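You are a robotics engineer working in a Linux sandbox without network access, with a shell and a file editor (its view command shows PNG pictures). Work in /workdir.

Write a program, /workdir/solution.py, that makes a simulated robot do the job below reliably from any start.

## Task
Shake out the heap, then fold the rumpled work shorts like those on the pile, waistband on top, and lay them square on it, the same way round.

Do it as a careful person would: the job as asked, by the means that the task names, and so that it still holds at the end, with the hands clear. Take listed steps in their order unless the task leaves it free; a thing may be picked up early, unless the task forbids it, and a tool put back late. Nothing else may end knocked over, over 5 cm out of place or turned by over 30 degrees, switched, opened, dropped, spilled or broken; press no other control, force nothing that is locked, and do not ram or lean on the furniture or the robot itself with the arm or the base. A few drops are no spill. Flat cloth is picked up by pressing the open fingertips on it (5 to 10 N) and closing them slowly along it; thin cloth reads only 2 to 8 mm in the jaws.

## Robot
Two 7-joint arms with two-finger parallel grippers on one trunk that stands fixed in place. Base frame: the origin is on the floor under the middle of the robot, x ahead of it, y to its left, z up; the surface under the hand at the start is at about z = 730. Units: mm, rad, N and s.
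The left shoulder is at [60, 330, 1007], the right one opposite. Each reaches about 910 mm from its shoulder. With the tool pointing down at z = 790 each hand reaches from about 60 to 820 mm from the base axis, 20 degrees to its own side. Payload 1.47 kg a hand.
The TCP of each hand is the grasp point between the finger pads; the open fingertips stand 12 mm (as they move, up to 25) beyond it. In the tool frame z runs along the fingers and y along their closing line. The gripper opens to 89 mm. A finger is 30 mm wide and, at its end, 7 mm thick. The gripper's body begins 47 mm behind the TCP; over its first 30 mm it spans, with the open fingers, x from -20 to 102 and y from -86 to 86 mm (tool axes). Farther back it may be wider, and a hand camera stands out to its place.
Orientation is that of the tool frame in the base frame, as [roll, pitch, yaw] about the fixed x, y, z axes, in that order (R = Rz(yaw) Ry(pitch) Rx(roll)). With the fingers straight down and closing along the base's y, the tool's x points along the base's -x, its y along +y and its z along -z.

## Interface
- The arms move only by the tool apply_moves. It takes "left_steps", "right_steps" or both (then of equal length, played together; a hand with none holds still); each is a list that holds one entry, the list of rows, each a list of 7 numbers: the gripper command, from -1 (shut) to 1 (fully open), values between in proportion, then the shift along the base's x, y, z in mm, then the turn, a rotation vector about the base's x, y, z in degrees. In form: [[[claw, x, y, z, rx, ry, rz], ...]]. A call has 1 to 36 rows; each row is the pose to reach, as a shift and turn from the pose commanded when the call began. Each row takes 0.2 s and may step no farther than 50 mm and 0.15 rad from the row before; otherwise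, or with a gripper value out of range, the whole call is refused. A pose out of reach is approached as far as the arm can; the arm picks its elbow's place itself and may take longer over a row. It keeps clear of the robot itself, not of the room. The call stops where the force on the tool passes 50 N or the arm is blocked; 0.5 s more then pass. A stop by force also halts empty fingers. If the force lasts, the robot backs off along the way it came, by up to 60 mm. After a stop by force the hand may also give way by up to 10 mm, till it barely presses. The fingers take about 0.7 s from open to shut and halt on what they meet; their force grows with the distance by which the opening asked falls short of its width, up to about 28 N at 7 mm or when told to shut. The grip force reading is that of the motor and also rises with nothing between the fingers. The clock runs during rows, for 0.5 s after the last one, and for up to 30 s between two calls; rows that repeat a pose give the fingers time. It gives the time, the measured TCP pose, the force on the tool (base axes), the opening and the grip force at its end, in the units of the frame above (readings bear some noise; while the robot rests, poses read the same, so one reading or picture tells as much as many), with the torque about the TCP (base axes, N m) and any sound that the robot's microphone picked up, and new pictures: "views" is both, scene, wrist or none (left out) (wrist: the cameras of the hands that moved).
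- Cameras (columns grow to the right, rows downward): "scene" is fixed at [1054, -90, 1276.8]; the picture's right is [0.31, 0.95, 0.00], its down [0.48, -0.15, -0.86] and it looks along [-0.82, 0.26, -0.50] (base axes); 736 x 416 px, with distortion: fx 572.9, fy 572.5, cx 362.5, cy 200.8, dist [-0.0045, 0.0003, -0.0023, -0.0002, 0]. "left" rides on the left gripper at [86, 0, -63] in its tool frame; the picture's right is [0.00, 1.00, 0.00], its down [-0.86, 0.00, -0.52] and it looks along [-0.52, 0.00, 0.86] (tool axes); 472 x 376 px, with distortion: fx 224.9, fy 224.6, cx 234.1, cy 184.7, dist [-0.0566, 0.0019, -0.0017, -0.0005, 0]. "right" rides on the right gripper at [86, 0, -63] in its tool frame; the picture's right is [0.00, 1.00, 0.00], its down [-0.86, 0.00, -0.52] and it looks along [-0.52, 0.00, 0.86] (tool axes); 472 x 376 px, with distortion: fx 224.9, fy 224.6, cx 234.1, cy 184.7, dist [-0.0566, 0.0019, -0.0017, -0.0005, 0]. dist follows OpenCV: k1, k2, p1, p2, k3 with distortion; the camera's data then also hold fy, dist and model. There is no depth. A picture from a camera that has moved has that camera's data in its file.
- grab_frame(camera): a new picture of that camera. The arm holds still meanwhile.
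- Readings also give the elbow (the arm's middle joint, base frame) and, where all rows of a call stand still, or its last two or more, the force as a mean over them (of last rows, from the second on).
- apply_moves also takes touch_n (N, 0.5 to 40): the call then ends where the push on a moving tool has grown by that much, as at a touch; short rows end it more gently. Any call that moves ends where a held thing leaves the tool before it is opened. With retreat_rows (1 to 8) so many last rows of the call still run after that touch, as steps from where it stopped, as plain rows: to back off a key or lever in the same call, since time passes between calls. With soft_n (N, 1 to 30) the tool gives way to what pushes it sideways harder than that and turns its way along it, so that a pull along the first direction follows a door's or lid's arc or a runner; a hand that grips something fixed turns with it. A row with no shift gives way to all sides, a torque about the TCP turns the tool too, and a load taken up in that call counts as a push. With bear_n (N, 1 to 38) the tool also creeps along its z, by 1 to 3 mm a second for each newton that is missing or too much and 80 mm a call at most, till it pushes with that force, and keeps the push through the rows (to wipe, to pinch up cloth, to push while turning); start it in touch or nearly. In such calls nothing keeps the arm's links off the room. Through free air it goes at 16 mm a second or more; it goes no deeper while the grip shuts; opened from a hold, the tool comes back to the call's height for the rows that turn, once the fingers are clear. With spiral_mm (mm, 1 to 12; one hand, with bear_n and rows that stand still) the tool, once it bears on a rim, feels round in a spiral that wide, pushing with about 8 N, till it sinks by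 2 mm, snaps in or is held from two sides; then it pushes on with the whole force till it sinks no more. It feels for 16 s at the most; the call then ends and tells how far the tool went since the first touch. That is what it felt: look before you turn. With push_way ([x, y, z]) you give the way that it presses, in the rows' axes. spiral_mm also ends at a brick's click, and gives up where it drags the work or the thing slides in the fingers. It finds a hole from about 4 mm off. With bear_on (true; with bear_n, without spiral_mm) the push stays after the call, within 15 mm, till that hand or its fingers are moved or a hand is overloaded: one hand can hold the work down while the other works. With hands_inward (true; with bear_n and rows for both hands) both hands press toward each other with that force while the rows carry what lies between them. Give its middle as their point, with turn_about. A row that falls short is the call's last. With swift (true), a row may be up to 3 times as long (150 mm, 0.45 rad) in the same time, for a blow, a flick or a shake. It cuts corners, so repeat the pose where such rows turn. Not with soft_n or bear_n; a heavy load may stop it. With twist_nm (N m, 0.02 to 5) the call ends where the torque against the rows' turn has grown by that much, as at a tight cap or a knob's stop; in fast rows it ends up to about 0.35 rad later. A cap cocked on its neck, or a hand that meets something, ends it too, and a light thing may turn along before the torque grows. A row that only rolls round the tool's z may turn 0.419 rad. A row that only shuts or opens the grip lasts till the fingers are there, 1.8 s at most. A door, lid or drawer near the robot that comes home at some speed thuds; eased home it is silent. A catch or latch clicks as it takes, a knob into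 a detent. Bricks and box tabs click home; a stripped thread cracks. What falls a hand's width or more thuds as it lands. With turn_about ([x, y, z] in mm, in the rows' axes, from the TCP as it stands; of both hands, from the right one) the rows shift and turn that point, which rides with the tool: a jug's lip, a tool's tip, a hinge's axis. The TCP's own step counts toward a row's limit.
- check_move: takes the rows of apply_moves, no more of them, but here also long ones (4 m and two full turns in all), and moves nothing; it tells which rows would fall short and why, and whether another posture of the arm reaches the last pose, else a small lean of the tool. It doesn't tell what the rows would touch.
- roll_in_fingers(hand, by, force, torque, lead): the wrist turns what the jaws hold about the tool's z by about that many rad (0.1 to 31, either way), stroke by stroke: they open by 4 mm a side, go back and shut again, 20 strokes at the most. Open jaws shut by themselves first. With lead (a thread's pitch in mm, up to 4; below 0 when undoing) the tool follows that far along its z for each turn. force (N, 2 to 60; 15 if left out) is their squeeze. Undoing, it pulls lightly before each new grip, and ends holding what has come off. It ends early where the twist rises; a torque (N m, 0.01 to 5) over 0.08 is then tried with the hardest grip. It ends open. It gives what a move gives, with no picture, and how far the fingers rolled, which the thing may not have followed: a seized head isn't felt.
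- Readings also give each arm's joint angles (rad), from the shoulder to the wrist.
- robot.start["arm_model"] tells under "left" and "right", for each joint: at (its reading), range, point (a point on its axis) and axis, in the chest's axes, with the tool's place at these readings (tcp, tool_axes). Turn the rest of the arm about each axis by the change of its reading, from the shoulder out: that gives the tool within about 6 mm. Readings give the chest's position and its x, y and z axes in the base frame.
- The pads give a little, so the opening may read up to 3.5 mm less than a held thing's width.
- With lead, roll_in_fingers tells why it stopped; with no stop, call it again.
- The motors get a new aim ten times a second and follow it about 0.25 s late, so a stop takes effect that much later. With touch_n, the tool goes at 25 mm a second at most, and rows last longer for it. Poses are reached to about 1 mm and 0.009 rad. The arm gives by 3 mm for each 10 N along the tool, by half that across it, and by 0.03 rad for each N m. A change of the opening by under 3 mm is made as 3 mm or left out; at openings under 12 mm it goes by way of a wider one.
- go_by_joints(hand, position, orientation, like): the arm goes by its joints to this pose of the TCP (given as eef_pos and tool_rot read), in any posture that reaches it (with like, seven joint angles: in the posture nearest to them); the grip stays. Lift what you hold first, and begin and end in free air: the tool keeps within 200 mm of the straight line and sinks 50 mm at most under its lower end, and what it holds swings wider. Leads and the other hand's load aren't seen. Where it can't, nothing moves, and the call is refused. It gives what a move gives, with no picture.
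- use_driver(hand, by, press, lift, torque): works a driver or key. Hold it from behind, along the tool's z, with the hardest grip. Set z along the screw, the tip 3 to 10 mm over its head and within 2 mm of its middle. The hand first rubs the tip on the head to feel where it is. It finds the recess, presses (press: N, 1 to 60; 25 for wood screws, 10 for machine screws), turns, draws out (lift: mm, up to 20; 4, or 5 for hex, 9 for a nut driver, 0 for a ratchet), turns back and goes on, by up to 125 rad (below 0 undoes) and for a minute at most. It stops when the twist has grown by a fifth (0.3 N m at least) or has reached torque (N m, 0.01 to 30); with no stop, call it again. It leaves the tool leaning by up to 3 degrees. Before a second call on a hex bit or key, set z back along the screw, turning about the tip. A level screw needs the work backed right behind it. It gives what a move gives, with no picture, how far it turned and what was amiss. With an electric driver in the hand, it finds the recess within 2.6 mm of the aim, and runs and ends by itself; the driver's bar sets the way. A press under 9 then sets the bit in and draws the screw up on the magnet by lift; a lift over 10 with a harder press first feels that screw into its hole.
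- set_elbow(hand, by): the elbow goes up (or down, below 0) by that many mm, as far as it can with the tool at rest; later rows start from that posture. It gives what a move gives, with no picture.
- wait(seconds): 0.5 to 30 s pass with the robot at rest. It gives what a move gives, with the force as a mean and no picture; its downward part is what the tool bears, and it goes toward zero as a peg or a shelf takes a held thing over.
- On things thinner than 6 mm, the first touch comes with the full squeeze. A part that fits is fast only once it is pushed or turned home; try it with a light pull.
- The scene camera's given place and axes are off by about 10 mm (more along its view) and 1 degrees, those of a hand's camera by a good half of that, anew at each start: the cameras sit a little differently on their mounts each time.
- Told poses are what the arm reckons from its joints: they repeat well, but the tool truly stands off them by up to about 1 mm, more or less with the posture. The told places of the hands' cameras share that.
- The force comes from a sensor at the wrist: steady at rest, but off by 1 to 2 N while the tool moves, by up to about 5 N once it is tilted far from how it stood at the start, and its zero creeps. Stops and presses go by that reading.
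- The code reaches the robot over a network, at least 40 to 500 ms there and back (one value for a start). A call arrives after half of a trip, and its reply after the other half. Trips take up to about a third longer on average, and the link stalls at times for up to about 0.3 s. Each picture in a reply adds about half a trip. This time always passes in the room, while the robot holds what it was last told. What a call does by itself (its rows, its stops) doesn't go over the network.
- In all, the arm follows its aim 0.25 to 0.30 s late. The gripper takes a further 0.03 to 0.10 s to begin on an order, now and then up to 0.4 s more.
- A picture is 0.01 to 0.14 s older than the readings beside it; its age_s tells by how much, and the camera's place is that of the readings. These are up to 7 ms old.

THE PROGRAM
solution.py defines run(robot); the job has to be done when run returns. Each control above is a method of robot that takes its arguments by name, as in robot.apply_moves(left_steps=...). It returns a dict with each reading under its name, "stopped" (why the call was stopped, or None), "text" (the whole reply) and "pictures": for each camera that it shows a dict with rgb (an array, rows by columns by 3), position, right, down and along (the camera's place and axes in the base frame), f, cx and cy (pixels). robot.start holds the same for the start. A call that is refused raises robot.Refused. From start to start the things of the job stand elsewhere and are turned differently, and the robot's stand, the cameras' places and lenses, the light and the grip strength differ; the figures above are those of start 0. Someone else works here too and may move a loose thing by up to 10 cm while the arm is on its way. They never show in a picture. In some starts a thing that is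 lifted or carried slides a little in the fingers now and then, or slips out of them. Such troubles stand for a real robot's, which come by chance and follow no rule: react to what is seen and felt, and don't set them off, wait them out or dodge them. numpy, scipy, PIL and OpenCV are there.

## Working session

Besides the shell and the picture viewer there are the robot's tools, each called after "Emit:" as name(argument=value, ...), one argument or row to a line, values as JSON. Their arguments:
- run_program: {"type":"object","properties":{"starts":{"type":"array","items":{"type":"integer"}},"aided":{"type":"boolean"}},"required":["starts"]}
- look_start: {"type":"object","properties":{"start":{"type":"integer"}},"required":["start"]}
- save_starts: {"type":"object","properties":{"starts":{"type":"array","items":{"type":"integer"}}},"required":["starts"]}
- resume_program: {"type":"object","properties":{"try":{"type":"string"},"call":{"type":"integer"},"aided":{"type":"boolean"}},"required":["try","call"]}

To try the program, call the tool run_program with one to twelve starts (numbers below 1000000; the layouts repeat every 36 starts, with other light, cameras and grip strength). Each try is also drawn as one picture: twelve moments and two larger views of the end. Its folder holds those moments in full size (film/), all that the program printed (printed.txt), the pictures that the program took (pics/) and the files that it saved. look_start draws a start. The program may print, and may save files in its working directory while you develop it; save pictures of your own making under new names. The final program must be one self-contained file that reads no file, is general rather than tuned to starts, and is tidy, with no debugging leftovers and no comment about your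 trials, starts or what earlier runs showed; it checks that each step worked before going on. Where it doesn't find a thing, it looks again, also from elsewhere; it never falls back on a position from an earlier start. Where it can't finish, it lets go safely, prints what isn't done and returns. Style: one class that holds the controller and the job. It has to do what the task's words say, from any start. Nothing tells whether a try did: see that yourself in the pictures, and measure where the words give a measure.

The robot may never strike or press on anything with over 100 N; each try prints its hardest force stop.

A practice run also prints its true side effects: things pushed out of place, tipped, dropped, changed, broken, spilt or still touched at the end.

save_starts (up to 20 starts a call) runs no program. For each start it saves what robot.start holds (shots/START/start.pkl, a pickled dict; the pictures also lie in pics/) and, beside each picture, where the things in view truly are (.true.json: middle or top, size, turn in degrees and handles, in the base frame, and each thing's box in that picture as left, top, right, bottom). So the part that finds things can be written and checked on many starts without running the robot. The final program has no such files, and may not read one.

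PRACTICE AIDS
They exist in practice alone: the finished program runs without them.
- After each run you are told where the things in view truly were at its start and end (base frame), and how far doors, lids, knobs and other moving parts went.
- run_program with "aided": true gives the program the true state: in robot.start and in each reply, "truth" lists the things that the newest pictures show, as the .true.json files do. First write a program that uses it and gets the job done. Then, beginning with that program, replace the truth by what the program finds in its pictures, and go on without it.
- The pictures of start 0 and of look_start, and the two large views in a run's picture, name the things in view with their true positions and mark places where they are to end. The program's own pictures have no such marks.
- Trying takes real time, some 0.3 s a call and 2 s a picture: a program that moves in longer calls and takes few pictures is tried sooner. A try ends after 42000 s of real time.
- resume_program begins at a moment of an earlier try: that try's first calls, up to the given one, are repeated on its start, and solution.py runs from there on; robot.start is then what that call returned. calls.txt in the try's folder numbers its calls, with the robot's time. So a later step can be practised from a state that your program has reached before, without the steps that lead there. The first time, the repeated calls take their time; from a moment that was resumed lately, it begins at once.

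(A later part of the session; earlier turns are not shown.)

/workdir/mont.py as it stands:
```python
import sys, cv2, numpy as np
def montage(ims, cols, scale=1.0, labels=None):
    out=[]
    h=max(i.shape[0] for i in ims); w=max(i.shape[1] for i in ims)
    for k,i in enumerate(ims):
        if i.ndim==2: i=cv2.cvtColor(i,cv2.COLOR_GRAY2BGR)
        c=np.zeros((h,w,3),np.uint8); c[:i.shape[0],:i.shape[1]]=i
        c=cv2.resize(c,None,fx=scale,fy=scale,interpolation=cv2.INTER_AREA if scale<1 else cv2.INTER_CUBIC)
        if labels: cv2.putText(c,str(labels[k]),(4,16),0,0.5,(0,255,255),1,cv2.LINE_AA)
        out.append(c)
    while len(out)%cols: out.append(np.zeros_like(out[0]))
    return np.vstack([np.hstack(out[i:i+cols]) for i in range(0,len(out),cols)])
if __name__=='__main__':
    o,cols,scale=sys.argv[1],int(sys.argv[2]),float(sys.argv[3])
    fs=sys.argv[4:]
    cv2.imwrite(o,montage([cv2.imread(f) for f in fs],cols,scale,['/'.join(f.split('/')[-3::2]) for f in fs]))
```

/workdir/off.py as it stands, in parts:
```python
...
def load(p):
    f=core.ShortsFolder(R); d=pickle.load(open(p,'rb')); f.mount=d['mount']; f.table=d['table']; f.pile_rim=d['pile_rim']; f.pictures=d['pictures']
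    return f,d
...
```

```bash
cd /workdir && cat dev.py exp.py && cat tmp/exp012.py
```

```text
import os, pickle, time, json
class Tap:
    def __init__(s, robot, owner):
        s.r = robot; s.start = robot.start; s.Refused = robot.Refused; s.n = 0; s.o = owner; s.truth = None; s.pile = None; s.t0 = time.time()
    def __getattr__(s, name):
        def call(**kw):
            t0 = time.time(); s.n += 1
            try: l = getattr(s.r, name)(**kw)
            except s.Refused as e:
                s.o.log('REFUSED', s.n, name, e); raise
            if name == 'check_move': return l
            for t in l.get('truth') or []:
                if t['name'] == 'blue work shorts': s.truth = t
                if t['name'].startswith('folded') and t['centre'][2] > 759: s.pile = t
            if 't' not in l: return l
            notes = [x[:170] for x in l['text'].split('\n') if (':' not in x[:26] and not x.startswith(('left joints', 'right joints'))) or 'sound' in x]
            opts = {k: v for k, v in kw.items() if not k.endswith('_steps') and k not in ('views', 'like', 'position', 'orientation')}
            s.o.log('#%d' % s.n, name[:5], opts or '', 't%.1f' % l['t'], 'r%.0f' % (time.time()-t0), *['%s%s F%s w%s/%.0f e%d q%s' % (h[0], np.round(l[h+'_eef_pos']).astype(int).tolist(), l[h+'_wrist_force'], l[h+'_width'], l[h+'_finger_force'], l[h+'_elbow'][1], np.round(np.array(l[h+'_joint angles'])[[2,4,6]], 1).tolist()) for h in HANDS if h+'_steps' in kw or kw.get('hand') == h], *notes)
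            return l
        return call

class Dev(ShortsFolder):
    KEEP = ('robot', 'reading', 'pictures')
    def __init__(s, robot, state=None):
        s.k = 0
        tap = Tap(robot, s)
        if state is None: super().__init__(tap)
        else:
            s.__dict__.update(pickle.load(open(state, 'rb'))); s.robot = tap; s.reading = robot.start; tap.n = s.calls
    def log(s, *a):
        with open('log.txt', 'a') as f: print(*a, file=f)
    def note(s, *a):
        s.log('==', *a); print(*a, flush=True)
    def save(s, tag=''):
        s.calls = s.robot.n
        pickle.dump({k: v for k, v in s.__dict__.items() if k not in s.KEEP}, open('state_%d.pkl' % s.calls, 'wb'))
        s.log('== saved', tag, 'call', s.calls)
    def mark(s, tag, mask, poses=(), polys=()):
        s.draw(tag, mask, [p[:2] for p in poses], polys); s.log('==', tag, [np.round(p).astype(int).tolist() for p in poses])
    def draw(s, tag, mask=None, marks=(), polys=(), pictures=None, height=None):
        pictures = pictures or s.pictures
        tot = np.zeros(GRID.shape[:2]+(3,)); W = np.zeros(GRID.shape[:2])
        for p in pictures:
            c, sh = s.top_view(p, height or s.table+6); w = sh*(1e-12+ndimage.distance_transform_edt(sh)**3); tot += c*w[..., None]; W += w
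        im = np.clip(tot/np.maximum(W, 1e-13)[..., None]*1.35, 0, 255).astype(np.uint8)
        px = lambda p: tuple(int(round(v)) for v in cells(p)[::-1])
        if mask is not None and mask.any():
            for p in outline(mask)[::4]: im[px(p)[::-1]] = (255, 255, 0)
        for poly in polys: cv2.polylines(im, [np.array([px(p) for p in poly])], True, (0, 255, 255), 1)
        t = s.robot.truth
        if t:
            for p, col in zip(t['own_corners']+[t['neck']], [(255, 0, 0), (255, 128, 0), (0, 255, 0), (0, 160, 0), (255, 255, 255)]): cv2.circle(im, px(p), 3, col, -1)
        for p in marks: cv2.drawMarker(im, px(p), (255, 0, 255), cv2.MARKER_TILTED_CROSS, 10, 2)
        s.k += 1
        im = np.ascontiguousarray(im[::-1, ::-1, ::-1])
        cv2.putText(im, '%s c%d %s' % (tag, s.robot.n, t['lies_open'] if t else ''), (im.shape[1]-330, im.shape[0]-6), 0, 0.5, (255, 255, 255), 1, cv2.LINE_AA)
        cv2.imwrite('top_%02d.png' % s.k, im)
        pickle.dump(dict(mask=mask, truth=t, pictures=pictures, mount=s.mount, table=s.table, pile_rim=s.pile_rim, tag=tag, pile=s.pile, held=s.held, true_pile=s.robot.pile), open('top_%02d.pkl' % s.k, 'wb'))

def tp(s, tag):
    s.find_pile(); l = s.reading
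    s.note(tag, s.pile.round(1), [(t['name'][:7], t['centre'], t.get('yaw')) for t in l['truth'] if t['name'][0] in 'fc'])

def run(robot):
    s = Dev(robot)
    n = int(os.getcwd().split('start')[-1])
    s.get_bearings()
    L, R = HANDS
    def pose(u, v, z, yaw, grip, place=None, way=None):
        place = s.pile if place is None else place
        return s.at(L, [*placed([u, v], place), s.table+z], place[2]+yaw, grip, way=toward(place[2]+yaw))
    if n == 8:
        for u, v in ((110, -100), (10, -110), (0, 50), (162, -100), (250, 0)):
            s.move({L: pose(u, v, 130, 0, SHUT)}); s.move({L: pose(u, v, 80, 0, SHUT)}); s.move({L: pose(u, v, 10, 0, SHUT)}, touch_n=3)
            s.note('probe', u, v, round(s.pose[L][2]-s.table, 1), s.pose[L][4:6].round(), s.reading['left_wrist_force']); s.move({L: s.shifted(L, (0, 0, 90))})
        s.rest()
        hold = {L: ([560, 330, 1300], 90), R: ([560, -10, 1300], 90)}
        s.carry(hold)
        s.carry({L: ([690, 330, 1270], 45), R: ([440, 90, 1270], 45)}, {L: ([700, 260, 1250], 15), R: ([370, 170, 1250], 15)})
        for y in (200, 240, 280, 320):
            s.carry({L: ([700, y, 1240], 0), R: ([360, y, 1240], 0)}, views='scene')
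        s.carry({L: ([700, 200, 1100], 0), R: ([360, 200, 1100], 0)}, {L: ([700, -170, 860], 0), R: ([360, -170, 860], 0)})
        s.carry({L: ([525, 100, 900], 0), R: ([255, 60, 900], 0)})
        s.carry({L: ([525, 100, 1060], 0), R: ([255, 100, 1060], 0)}, {L: ([590, 400, 1090], 75), R: ([520, 150, 1090], 75)}, {L: ([600, 590, 1060], 75), R: ([532, 344, 1060], 75)}, views='scene')
        s.carry({L: ([340, 660, 830], 75), R: ([272, 414, 830], 75)}, views='scene')
        s.rest(); return
    home = s.pile.copy(); tp(s, 'home')
    if n in (9, 1):
        goal = np.array([450, 570, -10.])
        for a, b in ((home, goal), (None, home)):
            a = s.pile.copy()
            s.move({L: pose(160, -105, 130, 0, 0.7, a)}); s.move({L: pose(160, -105, 40, 0, 0.7, a)})
            s.move({L: s.shifted(L)}, {'rows': 3}, bear_n=25)
            z = s.pose[L][2]-s.table
            p = s.pose[L].copy(); q = p.copy(); q[:2] += placed([160, -105], b)-placed([160, -105], a); q[3] += b[2]-a[2]
            s.move({L: q}, step=15, bear_n=25, views='scene')
            s.move({L: s.shifted(L, (0, 0, 100))}); s.note('goal', b.round(1)); tp(s, 'got')
    else:
        def push(u, v, yaw, du, dv):
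            a = s.pile.copy(); d = unit([du, dv])
            s.move({L: pose(u-25*d[0], v-25*d[1], 130, yaw, 1, a)}); s.move({L: pose(u-25*d[0], v-25*d[1], 17, yaw, 1, a)})
            s.move({L: pose(u+du, v+dv, 17, yaw, 1, a)}, step=20, views='scene')
            s.move({L: s.shifted(L, (*placed(-10*d, [0, 0, a[2]]), 0))}, {L: s.shifted(L, (*placed(-10*d, [0, 0, a[2]]), 120))})
            s.note('goal', placed([du, dv], a).round(1)); tp(s, 'got')
        push(4, 200, 90, 0, -110); push(199, 5, 0, -80, 0); push(-191, 5, 0, 80, 0); push(4, -190, 90, 0, 110)
    s.rest()

def half_fold(s, mask):
    place, misfit = fit(FLAT, mask, [90])
    s.note('flat fit', place.round(1), np.percentile(abs(misfit), [50, 90, 100]).round(1))
    far = {h: s.corner(mask, placed(p, place)) for h, p in zip(HANDS, (HALF[1], HALF[7]))}
    near = {h: s.corner(mask, placed(p*[1, -1], place)) for h, p in zip(HANDS, (HALF[1], HALF[7]))}
    s.log('corners', far, near)
    if np.percentile(abs(misfit), 80) > 35: return False
    poses, start, end = {}, {}, {}
    seam = unit(far['left']-far['right']); mirror = unit(near['left']-near['right'])
    for h, side in zip(HANDS, (-1, 1)):
        k = 22
        while not s.on_table(far[h]+side*k*seam+[0, -10]) and k < 100: k += 5
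        start[h] = far[h]+side*k*seam+20*np.array([-seam[1], seam[0]])
        end[h] = near[h]+side*k*mirror-20*np.array([-mirror[1], mirror[0]])
        poses[h], c = s.pinch_pose(h, start[h], [90])
        if poses[h] is None: return False
    s.mark('half fold', mask, list(poses.values())+list(end.values()), [placed(FLAT, place)])
    if not s.pinch(poses): return False
    st = []
    for part, rise in ((0.12, 0.3), (0.5, 0.8), (0.85, 0.38), (1, 0)):
        st.append({h: ([*(start[h]+(end[h]-start[h])*part), s.table+40+rise*np.linalg.norm(end[h]-start[h])/2], poses[h][3]+(180-2*poses[h][3])*part*0.7) for h in HANDS})
    s.carry(*st[:2], views='scene')
    s.carry(*st[2:], views='both')
    s.let_go(HANDS, (-10, 0, 0))
    return True

def drape(s, mask, variant):
    place, misfit = fit(HALF*[1, -1], mask, [90])
    s.note('half fit', place.round(1), np.percentile(abs(misfit), [50, 90, 100]).round(1))
    g = 125
    point = placed([-16, g], place)
    pose, c = s.pinch_pose('left', point, [place[2]-90], 0)
    s.mark('half', mask, [pose], [placed(HALF*[1, -1], place)])
    if not s.pinch({'left': pose}, 70, press=10): return False
    s.carry({'left': ([*placed([-250, g], place), s.table+530], None)}, views='both')
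    way = toward(s.pile[2]); yaw = 90+s.pile[2]
    def st(u, h): return {'left': ([*placed([u, 153-g], s.pile), s.table+44+22+h], yaw)}
    s.carry({'left': ([600, 330, s.table+540], 45)}, st(175, 475), way=way)
    s.carry(st(175, 410), way=way, views='both')
    s.carry(st(-70, 385), way=way, views='both', step=35)
    s.carry(st(-170, 240), way=way, views='both', step=35)
    s.carry(st(-110, 225), st(60, 80), st(115, 25), way=way, views='both', step=35)
    s.let_go(['left'], (*(15*way), 0))
    return True

def final(s):
    pile = s.pile.copy()
    s.pictures = [s.look(left=s.eye([*(pile[:2]+shift), s.table+z], 0, lean))['left'] for shift, lean, z in (((0, 0), (22, 0), 450), ((110, -60), (8, 10), 400))]
    s.draw('final', None, [], [placed(PACKET, pile)], height=s.table+52)
    s.rest()

def run(robot):
    s = Dev(robot)
    n = int(os.getcwd().split('start')[-1])
    s.get_bearings(); s.note('table %.1f' % s.table, s.pile.round(1), s.robot.pile and (s.robot.pile['centre'], s.robot.pile['yaw']))
    s.draw('pile', None, [], [placed(PACKET, s.pile)], height=s.table+38)
    m = s.survey()
    for k in range(6):
        laid = s.spread(m)
        m = s.survey(); s.save()
        if laid and half_fold(s, m):
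            m = s.survey(); s.save()
            if drape(s, m, n): final(s)
            break
    else: s.draw('end', m)
    s.note('real', round(time.time()-s.robot.t0))
```

```bash
cd /workdir && sed -n 218,350p core.py
```

```text
        return self.at(hand, [480, 480, 1100] if hand == "left" else [480, -260, 1050], 0, OPEN)

    def straighten(self, hand):
        """Brings the elbow into the upright plane of the arm."""
        pose = self.pose[hand]
        side = 1 if hand == "left" else -1
        bearing = heading(pose[:3] - self.shoulder[hand])
        like = list(self.reading[hand + "_joint angles"])
        if abs(like[2]) < 0.35:
            return
        like[0], like[2], like[4] = -side * np.radians(bearing), 0.0, 0.0
        like[6] = side * np.radians(pose[3] - bearing)
        try:
            self.reading = self.robot.go_by_joints(
                hand=hand, position=pose[:3].tolist(), like=[float(q) for q in like],
                orientation=Rotation.from_matrix(self.rotation(pose)).as_euler("xyz").tolist())
        except self.robot.Refused:
            return
        self.pose[hand][:6] = self.measured(hand)

    def rest(self):
        self.move({h: self.rest_pose(h) for h in HANDS})
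        for hand in HANDS:
            self.straighten(hand)

    # ---- Cameras ----

    def eye(self, place, yaw=0.0, lean=(25, 0)):
        """The pose that puts the hand's camera at this place."""
        pose = np.r_[place, yaw, lean, OPEN]
        pose[:3] -= self.rotation(pose) @ [86, 0, -63]
        return pose

    def look(self, **poses):
        self.move(poses, {"rows": 2}, views="wrist")
        pictures = self.reading["pictures"]
        return {h: dict(pictures[h] if h in pictures else self.robot.grab_frame(camera=h)["pictures"][h], hand=h)
                for h in poses}

    def frame(self, picture, mount=None):
        """The camera's true place and axes."""
        mount = self.mount[picture["hand"]] if mount is None else mount
        axes = np.column_stack([picture["right"], picture["down"], picture["along"]])
        return picture["position"] + axes @ mount[:3], axes @ Rotation.from_rotvec(mount[3:] / 1000).as_matrix()

    def project(self, picture, points):
        place, axes = self.frame(picture)
        local = (points - place) @ axes
        x, y = np.moveaxis(local[..., :2] / np.maximum(local[..., 2:], 1), -1, 0)
        k1, k2, p1, p2, k3 = picture["dist"]
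        r2 = np.minimum(x * x + y * y, 4)
        gain = 1 + r2 * (k1 + r2 * (k2 + r2 * k3))
        u = picture["f"] * (x * gain + 2 * p1 * x * y + p2 * (r2 + 2 * x * x)) + picture["cx"]
        v = picture["fy"] * (y * gain + p1 * (r2 + 2 * y * y) + 2 * p2 * x * y) + picture["cy"]
        return u.astype(np.float32), v.astype(np.float32)

    @staticmethod
    def clear_of_fingers(picture):
        height, width = picture["rgb"].shape[:2]
        mask = np.zeros((height, width), np.uint8)
        mask[2:int(0.53 * height), 2:-2] = 255
        mask[2:int(0.86 * height), int(0.39 * width):int(0.61 * width)] = 255
        return mask

    def calibrate(self, pictures):
        """Finds how a camera sits on its mount from features seen in several of its pictures.

        Returns the places of those features."""
        sift, found = cv2.SIFT_create(contrastThreshold=0.008), []
        for pic in pictures:
            grey = cv2.createCLAHE(2.0, (4, 4)).apply(cv2.cvtColor(pic["rgb"], cv2.COLOR_RGB2GRAY))
            keys, marks = sift.detectAndCompute(grey, self.clear_of_fingers(pic))
            lens = np.array([[pic["f"], 0, pic["cx"]], [0, pic["fy"], pic["cy"]], [0, 0, 1]])
            flat = cv2.undistortPoints(np.array([[k.pt] for k in keys]), lens, np.array(pic["dist"], float))
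            found.append((np.c_[flat[:, 0], np.ones(len(keys))], marks))
        pairs = np.array([(i, j, *found[i][0][a.queryIdx], *found[j][0][a.trainIdx])
                          for i in range(len(found)) for j in range(i)
                          for a, b in cv2.BFMatcher().knnMatch(found[i][1], found[j][1], k=2)
                          if a.distance < 0.8 * b.distance])

        def cross(mount, pairs):
            places, axes = map(np.array, zip(*(self.frame(pic, mount) for pic in pictures)))
            i, j = pairs[:, :2].astype(int).T
            a, b = np.einsum("nij,nj->ni", axes[i], pairs[:, 2:5]), np.einsum("nij,nj->ni", axes[j], pairs[:, 5:])
            normal, base = np.cross(a, b), places[j] - places[i]
            size = (normal ** 2).sum(1) + 1e-12
            far_a, far_b = ((np.cross(base, d) * normal).sum(1) / size for d in (b, a))
            miss = (base * normal).sum(1) / np.sqrt(size) / np.hypot(far_a, far_b) * pictures[0]["f"]
            return miss, places[i] + a * far_a[:, None], np.minimum(far_a, far_b)

        mount = np.zeros(6)
        for limit in (12, 3, 1.2):
            miss, points, far = cross(mount, pairs)
            good = (abs(miss) < limit) & (far > 150) & (points[:, 2] > -100)
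            mount = least_squares(lambda m: np.r_[cross(m, pairs[good])[0], m / 20], mount,
                                  loss="cauchy", f_scale=limit / 3).x
        self.mount[pictures[0]["hand"]] = mount
        return cross(mount, pairs[good])[1]

    def top_view(self, picture, height):
        """The picture's colours on a level plane over the map, and where it shows them."""
        u, v = self.project(picture, np.dstack([GRID, np.full(GRID.shape[:2], height)]))
        colour = cv2.remap(picture["rgb"].astype(np.float32), u, v, cv2.INTER_LINEAR)
        return colour, cv2.remap(self.clear_of_fingers(picture), u, v, cv2.INTER_NEAREST) > 0

    @staticmethod
    def blueness(colour):
        return np.log((colour[..., 2] + 6) / (colour[..., 0] + 6))

    def cloth_map(self, pictures, height, skip_pile=True):
        """Where every picture that shows a cell shows cloth, and where any shows the cell at all."""
        least = np.full(GRID.shape[:2], np.inf)
        for pic in pictures:
            colour, shown = self.top_view(pic, height)
            if skip_pile and self.pile_rim is not None:
                place = self.frame(pic)[0]
                shadow = np.vstack([place[:2] + (self.pile_rim - place[:2]) * (place[2] - height) / (place[2] - z)
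                                    for z in (self.table + 10, self.table + 48)])
                hull = cv2.convexHull(shadow.astype(np.float32))[:, 0]
                shown &= ~ndimage.binary_dilation(fill(hull), iterations=3)
            value = self.blueness(cv2.GaussianBlur(colour, (0, 0), 0.8)) - self.blue_level(pic)
            least = np.where(shown, np.minimum(least, value), least)
        seen = np.isfinite(least)
        return ndimage.binary_opening(seen & (least > 0), iterations=2), seen

    def blue_level(self, picture):
        """The blueness that parts the cloth from the wood in this picture."""
        colour, shown = self.top_view(picture, self.table)
        values = self.blueness(colour)[shown & (GRID[..., 0] > 240) & (GRID[..., 1] > -60)]
        wood, cloth = np.percentile(values, [10, 99])
        for _ in range(3):
            middle = (wood + cloth) / 2
            wood, cloth = np.median(values[values <= middle]), np.median(values[values >= middle])
```

```bash
cd /workdir && cut -c1-260 runs/015_start8/log.txt | tail -32; echo; grep -n -i "stop\|force\|==" runs/015_start4/log.txt runs/015_start7/log.txt | cut -c1-330
```

```text
#17 apply  t42.3 r2 l[505, 580, 812] F[0.1, -0.2, -0.4] w0.0/20 e388 q[-0.2, 0.1, -0.7]
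#18 apply {'touch_n': 3} t43.9 r2 l[505, 579, 798] F[-0.5, -0.2, 0.7] w0.0/21 e390 q[-0.2, 0.1, -0.7] stopped in row 1 (left hand): the force on the tool changed by as much as was asked; the commanded pose now lies on the row's line, as far along as the tool g
== probe 10 -110 66.9 [-0. -0.] [-0.5, -0.2, 0.7]
#19 apply  t45.7 r2 l[504, 579, 887] F[0.2, -0.3, -0.2] w0.0/21 e376 q[-0.2, 0.1, -0.7]
#20 apply  t47.9 r2 l[516, 739, 862] F[0.1, 0.0, -0.4] w0.0/20 e448 q[-0.2, 0.2, -1.0]
#21 apply  t48.9 r1 l[516, 740, 812] F[-0.1, 0.1, 0.2] w0.0/20 e456 q[-0.2, 0.2, -1.0]
#22 apply {'touch_n': 3} t50.5 r2 l[516, 739, 798] F[-0.5, -0.7, 0.9] w0.0/22 e459 q[-0.2, 0.2, -1.0] stopped in row 1 (left hand): the force on the tool changed by as much as was asked; the commanded pose now lies on the row's line, as far along as the tool g
== probe 0 50 66.9 [-0. -0.] [-0.5, -0.7, 0.9]
#23 apply  t51.5 r3 l[515, 739, 887] F[-0.3, -0.2, -1.1] w0.0/21 e445 q[-0.2, 0.1, -0.9]
#24 apply  t53.1 r2 l[657, 569, 862] F[-0.5, 0.3, 0.3] w0.0/20 e399 q[-0.2, 0.1, -0.6]
#25 apply  t54.9 r2 l[656, 569, 811] F[-0.1, 0.2, 0.0] w0.0/20 e402 q[-0.1, 0.1, -0.6]
#26 apply {'touch_n': 3} t57.7 r4 l[657, 570, 766] F[-0.4, -0.1, 0.2] w0.0/20 e406 q[-0.1, 0.1, -0.6] stopped in row 2 (left hand): the force on the tool changed by as much as was asked; the commanded pose now lies on the row's line, as far along as the tool g
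== probe 162 -100 35.2 [0. 0.] [-0.4, -0.1, 0.2]
#27 apply  t58.8 r2 l[656, 569, 856] F[0.0, 0.0, -0.3] w0.0/20 e400 q[-0.1, 0.1, -0.6]
#28 apply  t60.5 r2 l[757, 656, 861] F[0.3, 0.2, 0.2] w0.0/20 e460 q[0.0, 0.3, -0.8]
#29 apply  t61.5 r1 l[757, 656, 812] F[-0.2, 0.2, 0.6] w0.0/21 e463 q[0.0, 0.4, -0.9]
#30 apply {'touch_n': 3} t64.7 r3 l[757, 657, 759] F[-0.2, -0.3, 0.7] w0.0/21 e471 q[0.1, 0.4, -0.9] stopped in row 2 (left hand): the force on the tool changed by as much as was asked; the commanded pose now lies on the row's line, as far along as the tool go
== probe 250 0 27.4 [27. -4.] [-0.2, -0.3, 0.7]
#31 apply  t65.7 r1 l[756, 656, 848] F[-0.2, -0.1, -0.1] w0.0/20 e461 q[0.1, 0.4, -0.9]
#32 apply  t68.9 r3 l[480, 479, 1100] F[0.0, 0.0, -0.2] w88.8/0 e337 q[-0.0, -0.0, -0.3] r[480, -260, 1050] F[0.2, 0.1, -0.6] w88.8/0 e-315 q[0.3, 0.1, 0.1]
#33 apply  t73.5 r4 l[560, 330, 1300] F[-0.1, -0.1, 0.0] w88.8/0 e331 q[0.1, -0.0, 1.6] r[559, -10, 1300] F[0.2, 0.0, -0.8] w88.8/0 e-291 q[0.5, -0.1, -0.9]
#34 apply  t76.7 r3 l[700, 259, 1250] F[-0.3, 0.0, 0.2] w88.8/0 e324 q[0.2, -0.1, 0.4] r[370, 170, 1250] F[0.2, 0.0, -0.6] w88.8/0 e-238 q[0.6, -0.2, 0.8]
#35 apply  t78.5 r2 l[700, 199, 1240] F[-0.3, -0.1, -0.1] w88.8/0 e324 q[0.5, -0.2, 0.3] r[360, 200, 1240] F[0.3, 0.3, -0.6] w88.8/0 e-230 q[0.6, -0.2, 1.1]
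#36 apply  t80.7 r3 l[700, 239, 1240] F[0.0, -0.2, 0.1] w88.8/0 e356 q[0.9, -0.4, 0.3] r[360, 239, 1241] F[0.3, 0.0, -1.0] w88.8/0 e-223 q[0.6, -0.2, 1.2]
#37 apply  t82.2 r3 l[700, 280, 1240] F[0.1, 0.7, 0.0] w88.8/0 e385 q[1.2, -0.6, 0.3] r[359, 280, 1240] F[0.3, 0.2, -0.7] w88.8/0 e-211 q[0.6, -0.3, 1.2]
#38 apply  t83.3 r2 l[700, 316, 1240] F[-0.7, -1.0, 0.3] w88.8/0 e406 q[1.3, -0.7, 0.3] r[360, 318, 1242] F[0.2, -0.1, 0.1] w88.8/0 e-192 q[0.5, -0.3, 1.3]
#39 apply  t88.5 r4 l[701, -170, 861] F[-0.2, -0.2, -0.3] w88.8/0 e225 q[0.9, -1.1, 1.1] r[360, -169, 861] F[0.2, 0.0, -0.4] w88.8/0 e-311 q[0.2, 0.0, 0.5]
#40 apply  t91.9 r3 l[525, 98, 899] F[-0.3, 0.0, 0.0] w88.8/0 e405 q[1.3, -0.7, 0.9] r[256, 59, 900] F[0.2, -0.1, -0.6] w88.8/0 e-288 q[0.6, 0.0, 1.1]
#41 apply  t97.4 r7 l[600, 589, 1060] F[-0.2, 0.3, -0.2] w88.8/0 e488 q[1.1, -0.6, 1.2] r[532, 344, 1060] F[0.7, 0.3, -1.0] w88.8/0 e-160 q[0.5, -0.6, -0.0]
#42 apply  t100.7 r4 l[341, 659, 830] F[-0.2, 0.1, -0.1] w88.8/0 e465 q[1.3, -0.6, 0.9] r[272, 413, 830] F[0.7, 0.0, -0.5] w88.8/0 e-82 q[0.5, -0.6, 0.2]
#43 apply  t105.4 r4 l[481, 478, 1100] F[-0.1, -0.1, -0.3] w88.8/0 e452 q[1.9, -0.4, 0.0] r[480, -259, 1050] F[0.4, -0.1, -0.5] w88.8/0 e-315 q[0.3, 0.1, 0.1]
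#44 go_by {'hand': 'left'} t108.4 r4 l[480, 480, 1101] F[0.0, -0.1, 0.3] w88.8/0 e336 q[0.0, 0.0, -0.3]

runs/015_start4/log.txt:15:== home [595.7 674.5  10.3] [('folded ', [595.0, 674.0, 766.0], -79.0), ('folded ', [590.0, 678.0, 750.0], -82.0), ('clothes', [598.0, 680.0, 736.0], -80.0)]
runs/015_start4/log.txt:20:== goal [615.3 566.3]
runs/015_start4/log.txt:23:== got [615.3 568.9  10.2] [('folded ', [615.0, 567.0, 766.0], -79.0), ('folded ', [609.0, 571.0, 750.0], -81.0), ('clothes', [618.0, 572.0, 736.0], -80.0)]
runs/015_start4/log.txt:25:#22 apply  t64.7 r2 l[835, 612, 754] F[1.9, 0.5, 1.3] w88.8/0 e452 q[0.2, 0.2, -0.5] stopped in row 3 (left hand): the force on the tool passed its limit at 50 N (the readings are from after the stop); the commanded pose is now the measured one
runs/015_start4/log.txt:28:== goal [536.6 554.7]
runs/015_start4/log.txt:31:== got [539.  554.7  10.5] [('folded ', [538.0, 553.0, 766.0], -78.0), ('folded ', [533.0, 558.0, 750.0], -81.0), ('clothes', [541.0, 559.0, 736.0], -80.0)]
runs/015_start4/log.txt:36:== goal [617.6 569.4]
runs/015_start4/log.txt:39:== got [616.2 569.6  11.2] [('folded ', [617.0, 569.0, 766.0], -78.0), ('folded ', [612.0, 574.0, 750.0], -81.0), ('clothes', [620.0, 575.0, 736.0], -79.0)]
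runs/015_start4/log.txt:44:== goal [594.8 677.6]
runs/015_start4/log.txt:47:== got [596.9 674.8  11. ] [('folded ', [596.0, 675.0, 766.0], -78.0), ('folded ', [591.0, 681.0, 750.0], -81.0), ('clothes', [599.0, 681.0, 736.0], -79.0)]
runs/015_start7/log.txt:14:== home [522.6 681.6 -20. ] [('folded ', [522.0, 681.0, 766.0], -109.0), ('folded ', [525.0, 694.0, 750.0], -112.0), ('clothes', [527.0, 684.0, 736.0], -110.0)]
runs/015_start7/log.txt:19:== goal [484.9 578.2]
runs/015_start7/log.txt:22:== got [486.6 582.4 -20.3] [('folded ', [484.0, 579.0, 766.0], -109.0), ('folded ', [488.0, 592.0, 750.0], -112.0), ('clothes', [490.0, 582.0, 736.0], -110.0)]
runs/015_start7/log.txt:27:== goal [411.5 610.2]
runs/015_start7/log.txt:30:== got [415.1 605.3 -20.6] [('folded ', [413.0, 605.0, 766.0], -109.0), ('folded ', [416.0, 618.0, 750.0], -112.0), ('clothes', [418.0, 608.0, 736.0], -110.0)]
runs/015_start7/log.txt:32:#27 apply  t65.4 r2 l[215, 686, 758] F[0.2, -0.2, 2.2] w88.9/0 e426 q[-0.2, -0.7, -0.8] stopped in row 3 (left hand): the force on the tool passed its limit at 50 N (the readings are from after the stop); the commanded pose is now the measured one
runs/015_start7/log.txt:35:== goal [490.1 577.2]
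runs/015_start7/log.txt:38:== got [486.8 578.9 -19.6] [('folded ', [487.0, 578.0, 766.0], -109.0), ('folded ', [490.0, 591.0, 750.0], -112.0), ('clothes', [492.0, 582.0, 736.0], -110.0)]
runs/015_start7/log.txt:40:#33 apply  t78.0 r2 l[417, 375, 753] F[-0.4, -0.6, -0.2] w88.9/0 e404 q[0.5, 0.3, 0.7] stopped in row 3 (left hand): the force on the tool passed its limit at 50 N (the readings are from after the stop); the commanded pose is now the measured one
runs/015_start7/log.txt:43:== goal [523.7 682.6]
runs/015_start7/log.txt:46:== got [524.  681.5 -19.2] [('folded ', [524.0, 682.0, 766.0], -108.0), ('folded ', [527.0, 695.0, 750.0], -111.0), ('clothes', [529.0, 686.0, 736.0], -110.0)]
```

```bash
cd /workdir && cat tops.py && ls runs | tr '\n' ' ' && sed -n 350,385p core.py && python3 tops.py 0.42 8 runs/012_start0 runs/012_start1 runs/012_start2 runs/012_start3 runs/012_start4 runs/012_start5
```

```text
import sys,glob,cv2
from mont import montage
# tops.py scale cols dirs...
ims=[];lab=[]
sc,cols=float(sys.argv[1]),int(sys.argv[2])
for d in sys.argv[3:]:
    sel=None
    if ':' in d: d,sel=d.split(':')
    fs=sorted(glob.glob(d+'/top_*.png'))
    if sel: fs=[fs[int(i)] for i in sel.split(',') if -len(fs)<=int(i)<len(fs)]
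    for f in fs: ims.append(cv2.imread(f)[40:,210:]); lab.append(d.split('/')[-1]+' '+f[-6:-4])
cv2.imwrite('tmp/a.png',montage(ims,cols,sc,lab))
003_start1 004_start11 005_start11 006_start11 007_start0 007_start1 007_start2 008_start0 008_start1 008_start2 009_start14 009_start21 009_start31 009_start7 010_start0 010_start1 010_start10 010_start13 010_start2 010_start7 011_start11 012_start0 012_start1 012_start12 012_start2 012_start3 012_start31 012_start35 012_start4 012_start5 012_start6 012_start8 012_start9 013_start1 014_start4 015_start1 015_start4 015_start7 015_start8 015_start9             wood, cloth = np.median(values[values <= middle]), np.median(values[values >= middle])
        return wood + max(0.6 * (cloth - wood), 0.4)

    @staticmethod
    def blobs(mask, least=4000):
        labels, count = ndimage.label(mask)
        parts = [labels == i + 1 for i in range(count)]
        parts = [ndimage.binary_fill_holes(p) for p in parts if p.sum() * CELL ** 2 > least]
        return sorted(parts, key=np.sum, reverse=True)

    def get_bearings(self):
        """Calibrates both hand cameras and finds the table's height and the pile."""
        self.move({h: self.at(h, [self.pose[h][0], 400 if h == "left" else -180, 1080]) for h in HANDS})
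        self.rest()
        views = [self.look(left=self.eye(*a), right=self.eye(*b)) for a, b in (
            (([560, 620, 1180], 0, (25, 0)), ([560, -20, 1180], 20, (18, 15))),
            (([540, 640, 1100], 60, (20, 5)), ([540, -20, 1100], 80, (10, 25))),
            (([620, 440, 1150], -60, (10, -10)), ([580, -20, 1130], -30, (12, 5))),
            (([700, 520, 1100], 0, (0, 5)), ([680, -80, 1100], 20, (-5, 20))),
            (([580, 380, 1200], -10, (35, 5)), ([580, -150, 1150], 30, (25, 30))))]
        points = np.vstack([self.calibrate([v[h] for v in views]) for h in HANDS])
        near = points[(points[:, 0] > 260) & (points[:, 1] > -50) & (abs(points[:, 2] - self.table) < 25), 2]
        self.table = float(max(near, key=lambda z: (abs(near - z) < 3).sum()))
        self.table = float(np.median(near[abs(near - self.table) < 4]))
        self.rest()
        self.find_pile()

    def find_pile(self):
        """Finds where the folded shorts lie and how they are turned."""
        self.pile_rim = None
        middle = np.array([540.0, 620.0]) if self.pile is None else self.pile[:2]
        self.pictures = [self.look(left=self.eye([*(middle + shift), self.table + 450], 0, lean))["left"]
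                         for shift, lean in (((0, 40), (22, 0)), ((110, -60), (8, 10)))]
        parts = self.blobs(self.cloth_map(self.pictures, self.table + 38)[0], 30000)
        if not parts:
            raise Unfinished("the pile is not to be seen")
```

View /workdir/tmp/a.png

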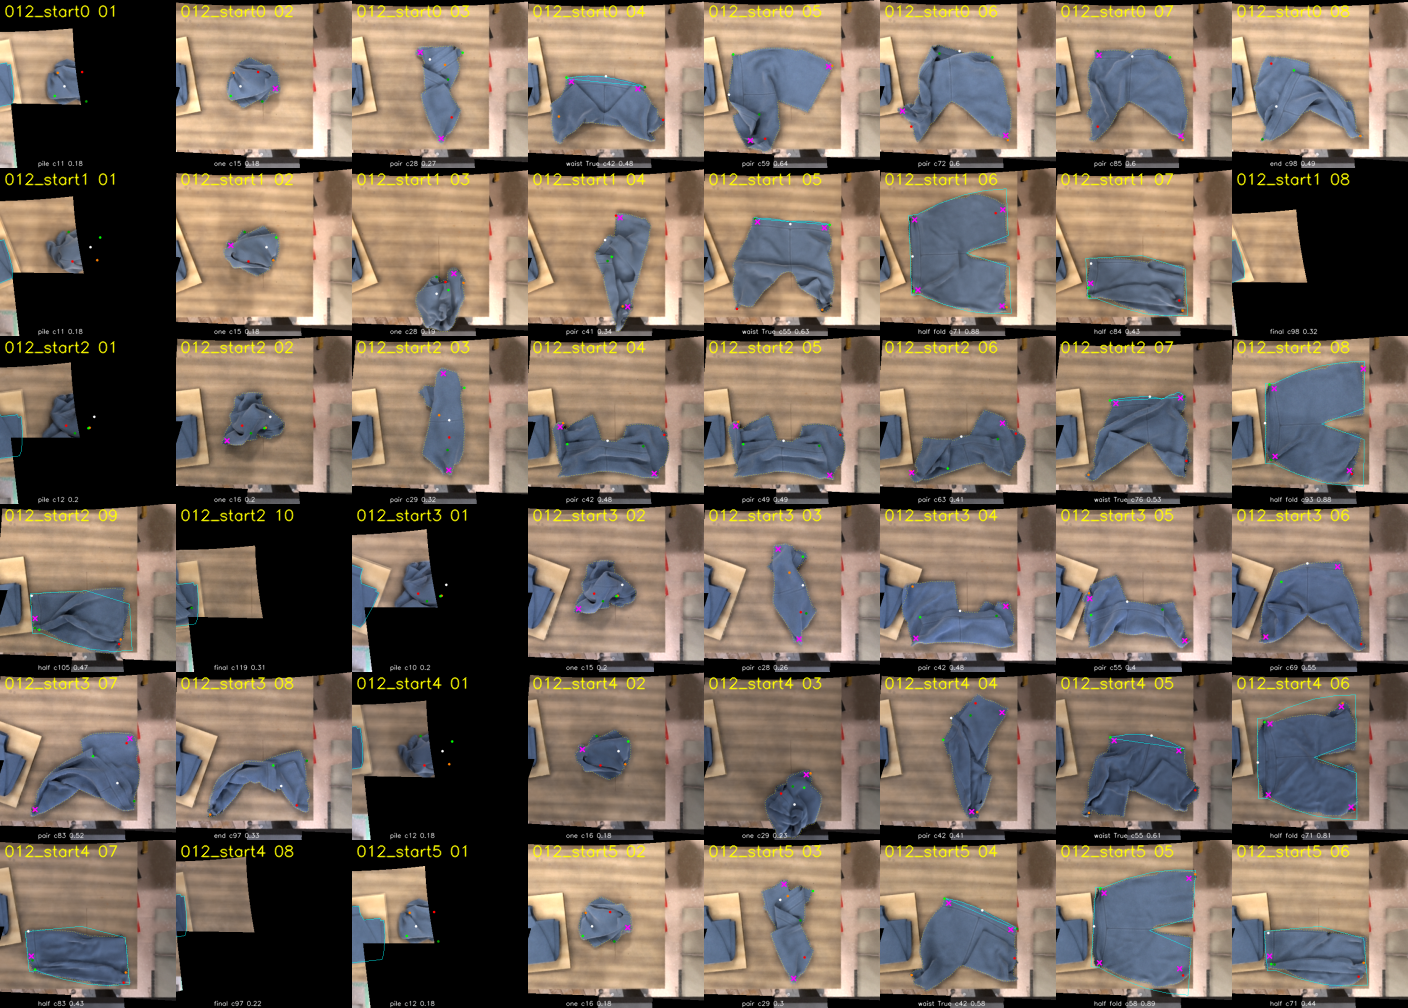

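```bash
cd /workdir && python3 tops.py 0.45 8 runs/012_start6:1,2,3,4,5,6,7,8 runs/012_start8:1,2,3,4,5,6,7,8 runs/012_start9:1,2,3,4,5,6,7,8 runs/012_start12:1,2,3,4,5,6,7,8 runs/012_start31:1,2,3,4,5,6,7,8 runs/012_start35:1,2,3,4,5,6,7,8
```

```text
(no output)
```

View /workdir/tmp/a.png

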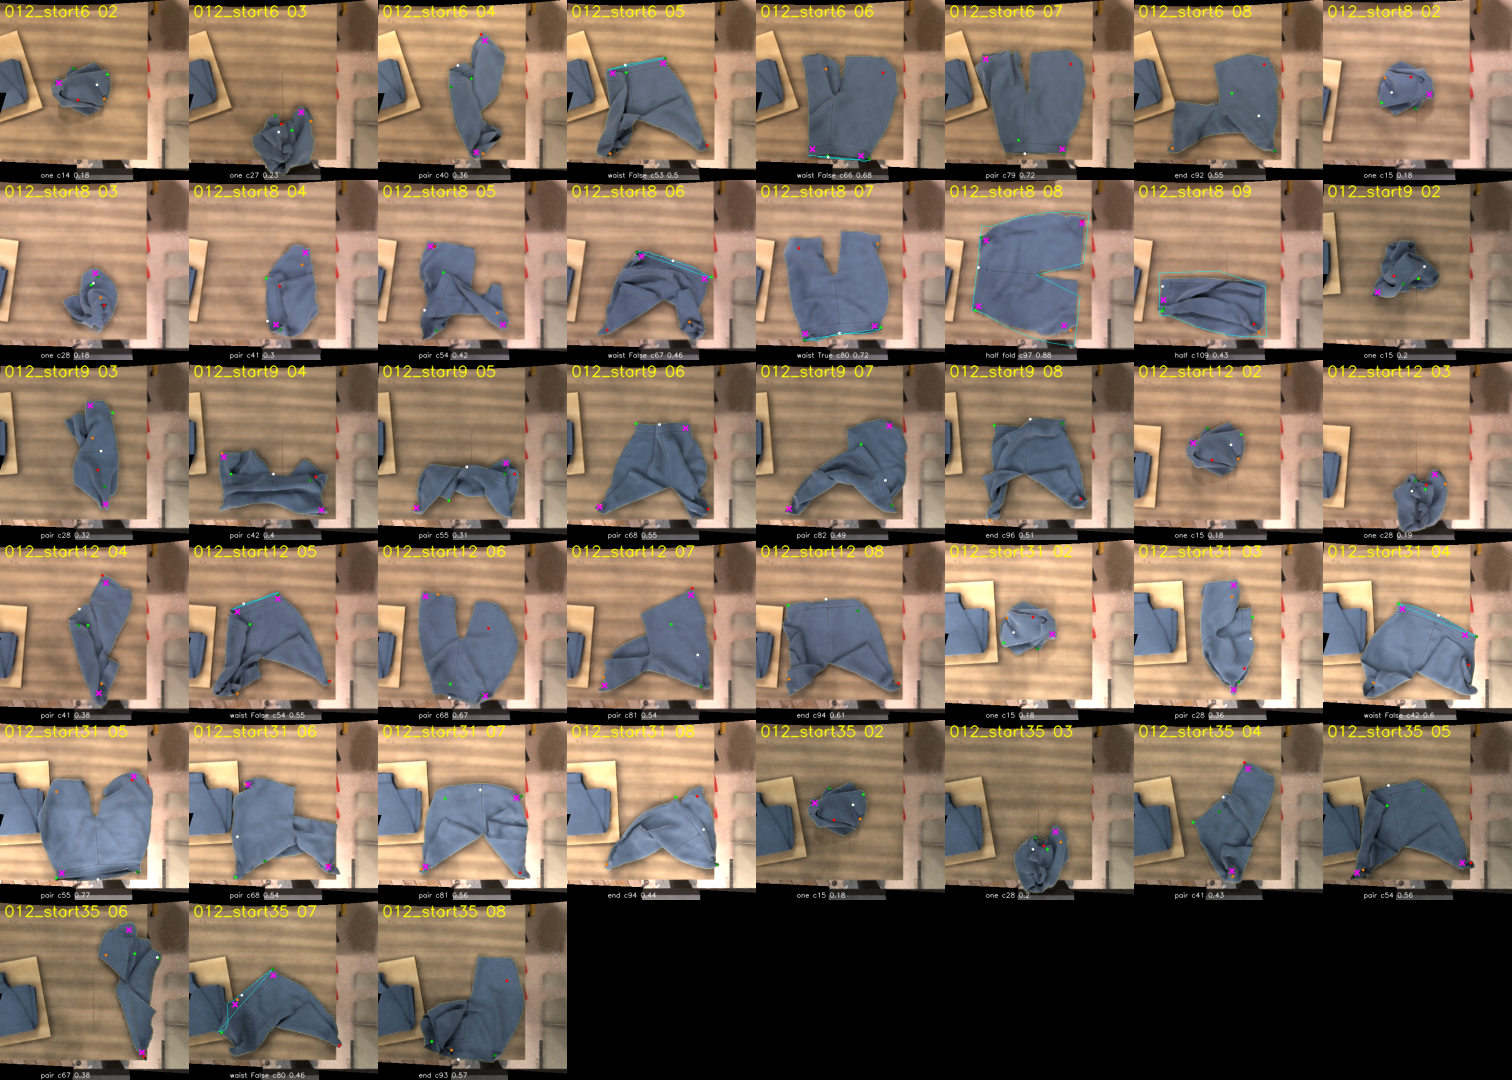

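```bash
cd /workdir && cat off.py && cat tmp/v2.py && python3 - <<'E'
import pickle,numpy as np
for r,k in (('1',6),('5',5),('2',8),('8',8),('1',7),('5',6)):
    d=pickle.load(open('runs/012_start%s/top_%02d.pkl'%(r,k),'rb'))
    print(r,k,d['truth'])
print(d['true_pile'])
E
```

```text
import sys,pickle,numpy as np,cv2,glob
sys.path.insert(0,'/workdir')
import core
from core import *
from mont import montage
st=pickle.load(open('/workdir/shots/0/start.pkl','rb'))
class R: start=st
def load(p):
    f=core.ShortsFolder(R); d=pickle.load(open(p,'rb')); f.mount=d['mount']; f.table=d['table']; f.pile_rim=d['pile_rim']; f.pictures=d['pictures']
    return f,d
def px(p): return tuple(int(round(v)) for v in (np.array(GRID.shape[:2])-1-cells(p))[::-1])
def lab(p): return p.split('/')[-2][:3]+'_'+p.split('/')[-2][9:]+' '+p[-6:-4]
import sys; sys.path.insert(0,'/workdir')
from off import *
ims=[];L=[]
for a in sys.argv[1:]:
    r,s,k=a.split('_'); p=f'runs/{r}_start{s}/top_{int(k):02d}.pkl'
    f,d=load(p); rim=smooth_rim(d['mask']); b=f.band_marks(rim,d['pictures'],f.table+8)
    tot=0;W=0
    for pic in d['pictures']:
        c,sh=f.top_view(pic,f.table+8); w=sh*(1e-12+ndimage.distance_transform_edt(sh)**3); tot=tot+c.mean(2)*w; W=W+w
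    g=np.log(tot/np.maximum(W,1e-13)+5); m=d['mask'].astype(float); g=g-cv2.GaussianBlur(g*m,(0,0),10)/(cv2.GaussianBlur(m,(0,0),10)+1e-6)
    im=cv2.cvtColor(np.ascontiguousarray(np.where(d['mask'],np.clip(128+g*500,0,255),200).astype(np.uint8)[::-1,::-1]),cv2.COLOR_GRAY2BGR)
    for q,v in zip(rim,b):
        if v>0.02: cv2.circle(im,px(q),1,(0,0,255) if v>0.035 else (0,200,255),-1)
    for i in f.tips(rim): cv2.circle(im,px(rim[i]),4,(255,0,0),1)
    for q in d['truth']['own_corners'][2:]: cv2.circle(im,px(q),3,(0,255,0),-1)
    ims.append(im[100:420,250:570]);L.append(a)
cv2.imwrite('tmp/a.png',montage(ims,4,1.15,L))
1 6 {'name': 'blue work shorts', 'centre': [530.0, 210.0, 736.0], 'corners': [[342.0, 421.0, 740.0], [261.0, -26.0, 744.0], [769.0, -9.0, 741.0], [704.0, 436.0, 738.0]], 'top_z': 762.0, 'own_corners': [[723.0, 27.0, 731.0], [275.0, -23.0, 731.0], [351.0, 418.0, 747.0], [698.0, 425.0, 751.0]], 'lies_open': 0.88, 'neck': [518.0, 423.0, 741.0]}
5 5 {'name': 'blue work shorts', 'centre': [516.0, 165.0, 736.0], 'corners': [[292.0, -47.0, 733.0], [775.0, -85.0, 745.0], [706.0, 376.0, 746.0], [341.0, 382.0, 756.0]], 'top_z': 773.0, 'own_corners': [[294.0, -26.0, 732.0], [775.0, -85.0, 745.0], [707.0, 367.0, 748.0], [344.0, 375.0, 770.0]], 'lies_open': 0.89, 'neck': [527.0, 398.0, 747.0]}
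2 8 {'name': 'blue work shorts', 'centre': [522.0, 192.0, 736.0], 'corners': [[342.0, 396.0, 758.0], [250.0, 19.0, 741.0], [803.0, -43.0, 758.0], [710.0, 402.0, 739.0]], 'top_z': 770.0, 'own_corners': [[282.0, 8.0, 734.0], [794.0, -40.0, 749.0], [709.0, 399.0, 749.0], [350.0, 392.0, 763.0]], 'lies_open': 0.88, 'neck': [523.0, 422.0, 732.0]}
8 8 {'name': 'blue work shorts', 'centre': [527.0, 210.0, 736.0], 'corners': [[259.0, 25.0, 732.0], [770.0, -33.0, 758.0], [689.0, 421.0, 734.0], [356.0, 445.0, 748.0]], 'top_z': 772.0, 'own_corners': [[757.0, -27.0, 737.0], [273.0, 22.0, 735.0], [361.0, 444.0, 756.0], [683.0, 415.0, 757.0]], 'lies_open': 0.88, 'neck': [550.0, 430.0, 735.0]}
1 7 {'name': 'blue work shorts', 'centre': [381.0, 198.0, 739.0], 'corners': [[246.0, -26.0, 732.0], [471.0, -30.0, 742.0], [508.0, 415.0, 742.0], [325.0, 426.0, 745.0]], 'top_z': 777.0, 'own_corners': [[307.0, -9.0, 742.0], [259.0, -24.0, 731.0], [367.0, 425.0, 741.0], [328.0, 419.0, 740.0]], 'lies_open': 0.43, 'neck': [485.0, 412.0, 754.0]}
5 6 {'name': 'blue work shorts', 'centre': [388.0, 177.0, 741.0], 'corners': [[284.0, -44.0, 732.0], [478.0, -61.0, 732.0], [499.0, 409.0, 759.0], [333.0, 400.0, 771.0]], 'top_z': 785.0, 'own_corners': [[289.0, -24.0, 731.0], [354.0, -49.0, 743.0], [348.0, 393.0, 785.0], [346.0, 376.0, 758.0]], 'lies_open': 0.44, 'neck': [496.0, 406.0, 768.0]}
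{'name': 'folded blue work shorts', 'centre': [486.0, 564.0, 766.0], 'size': [317.0, 278.0, 16.0], 'yaw': -83.0, 'tilt': 0, 'foot_top_z': [758.0, 774.0]}
```

```bash
cd /workdir && ls runs/012_start5/pics | tr '\n' ' ' | cut -c1-1500; ls runs/012_start5 runs/012_start5/film; cat mont.py; grep -n "==\|saved" runs/012_start5/log.txt | cut -c1-200
```

```text
000_left.json 000_left.png 000_right.json 000_right.png 000_scene.json 000_scene.png 005_left.json 005_left.png 005_right.json 005_right.png 006_left.json 006_left.png 006_right.json 006_right.png 008_left.json 008_left.png 008_right.json 008_right.png 009_left.json 009_left.png 009_right.json 009_right.png 011_left.json 011_left.png 011_right.json 011_right.png 015_left.json 015_left.png 016_left.json 016_left.png 020_left.json 020_left.png 022_left.json 022_left.png 029_left.json 029_left.png 038_left.json 038_left.png 040_left.json 040_left.png 047_left.json 047_left.png 047_right.json 047_right.png 057_left.json 057_left.png 058_left.json 058_left.png 065_left.json 065_left.png 065_right.json 065_right.png 071_scene.json 071_scene.png 072_left.json 072_left.png 072_right.json 072_right.png 072_scene.json 072_scene.png 077_left.json 077_left.png 078_left.json 078_left.png 085_left.json 085_left.png 085_right.json 085_right.png 086_scene.json 086_scene.png 087_left.json 087_left.png 087_right.json 087_right.png 087_scene.json 087_scene.png 093_left.json 093_left.png 094_left.json 094_left.png 100_left.json 100_left.png 
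runs/012_start5:
calls.txt
film
film.png
log.txt
pics
printed.txt
solution.py
state_29.pkl
state_42.pkl
state_58.pkl
state_71.pkl
top_01.pkl
top_01.png
top_02.pkl
top_02.png
top_03.pkl
top_03.png
top_04.pkl
top_04.png
top_05.pkl
top_05.png
top_06.pkl
top_06.png

runs/012_start5/film:
00_0s.png
01_22s.png
02_34s.png
03_52s.png
04_77s.png
05_94s.png
06_117s.png
07_138s.png
08_159s.png
09_189s.png
10_196s.png
11_226s.png
import sys, cv2, numpy as np
def montage(ims, cols, scale=1.0, labels=None):
    out=[]
    h=max(i.shape[0] for i in ims); w=max(i.shape[1] for i in ims)
    for k,i in enumerate(ims):
        if i.ndim==2: i=cv2.cvtColor(i,cv2.COLOR_GRAY2BGR)
        c=np.zeros((h,w,3),np.uint8); c[:i.shape[0],:i.shape[1]]=i
        c=cv2.resize(c,None,fx=scale,fy=scale,interpolation=cv2.INTER_AREA if scale<1 else cv2.INTER_CUBIC)
        if labels: cv2.putText(c,str(labels[k]),(4,16),0,0.5,(0,255,255),1,cv2.LINE_AA)
        out.append(c)
    while len(out)%cols: out.append(np.zeros_like(out[0]))
    return np.vstack([np.hstack(out[i:i+cols]) for i in range(0,len(out),cols)])
if __name__=='__main__':
    o,cols,scale=sys.argv[1],int(sys.argv[2]),float(sys.argv[3])
    fs=sys.argv[4:]
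    cv2.imwrite(o,montage([cv2.imread(f) for f in fs],cols,scale,['/'.join(f.split('/')[-3::2]) for f in fs]))
13:== table 731.0 [488.6 566.8   6.2] ([486.0, 564.0, 766.0], -83.0)
18:== one [[522, 104, 753, 42, 0, 0, 1]]
32:== saved  call 29
33:== pair [[728, 198, 753, -31, 0, 0, 1], [280, 152, 753, 2, 0, 0, 1]]
47:== saved  call 42
48:== waist True [[638, 251, 753, 67, 0, 0, 1], [512, -45, 753, 67, 0, 0, 1]]
65:== saved  call 58
66:== flat fit [524.7 401.6  86.6] [ 6.4 28.9 70. ]
68:== half fold [[687, 351, 753, 90, 0, 0, 1], [756, -55, 755, 75, 6, 24, 1], [355, 371], [327, -11]]
82:== saved  call 71
83:== half fit [504.4 426.   94.9] [ 6.  16.  41.7]
84:== half [[387, 400, 799, 5, -15, -1, 1]]
91:== real 1693
```

```bash
cd /workdir && python3 - <<'E'
import cv2
from mont import montage
p='runs/012_start5/pics/'
fs=['057_left','058_left','065_left','065_right','072_left','072_right','077_left','078_left']
a=montage([cv2.imread(p+f+'.png') for f in fs],4,0.85,fs)
b=montage([cv2.imread(p+f+'.png') for f in ('071_scene','072_scene')],2,1.09,['71','72'])
b=cv2.resize(b,(a.shape[1],b.shape[0]))
import numpy as np
cv2.imwrite('tmp/a.png',np.vstack([a,b]))
E
```

```text
(no output)
```

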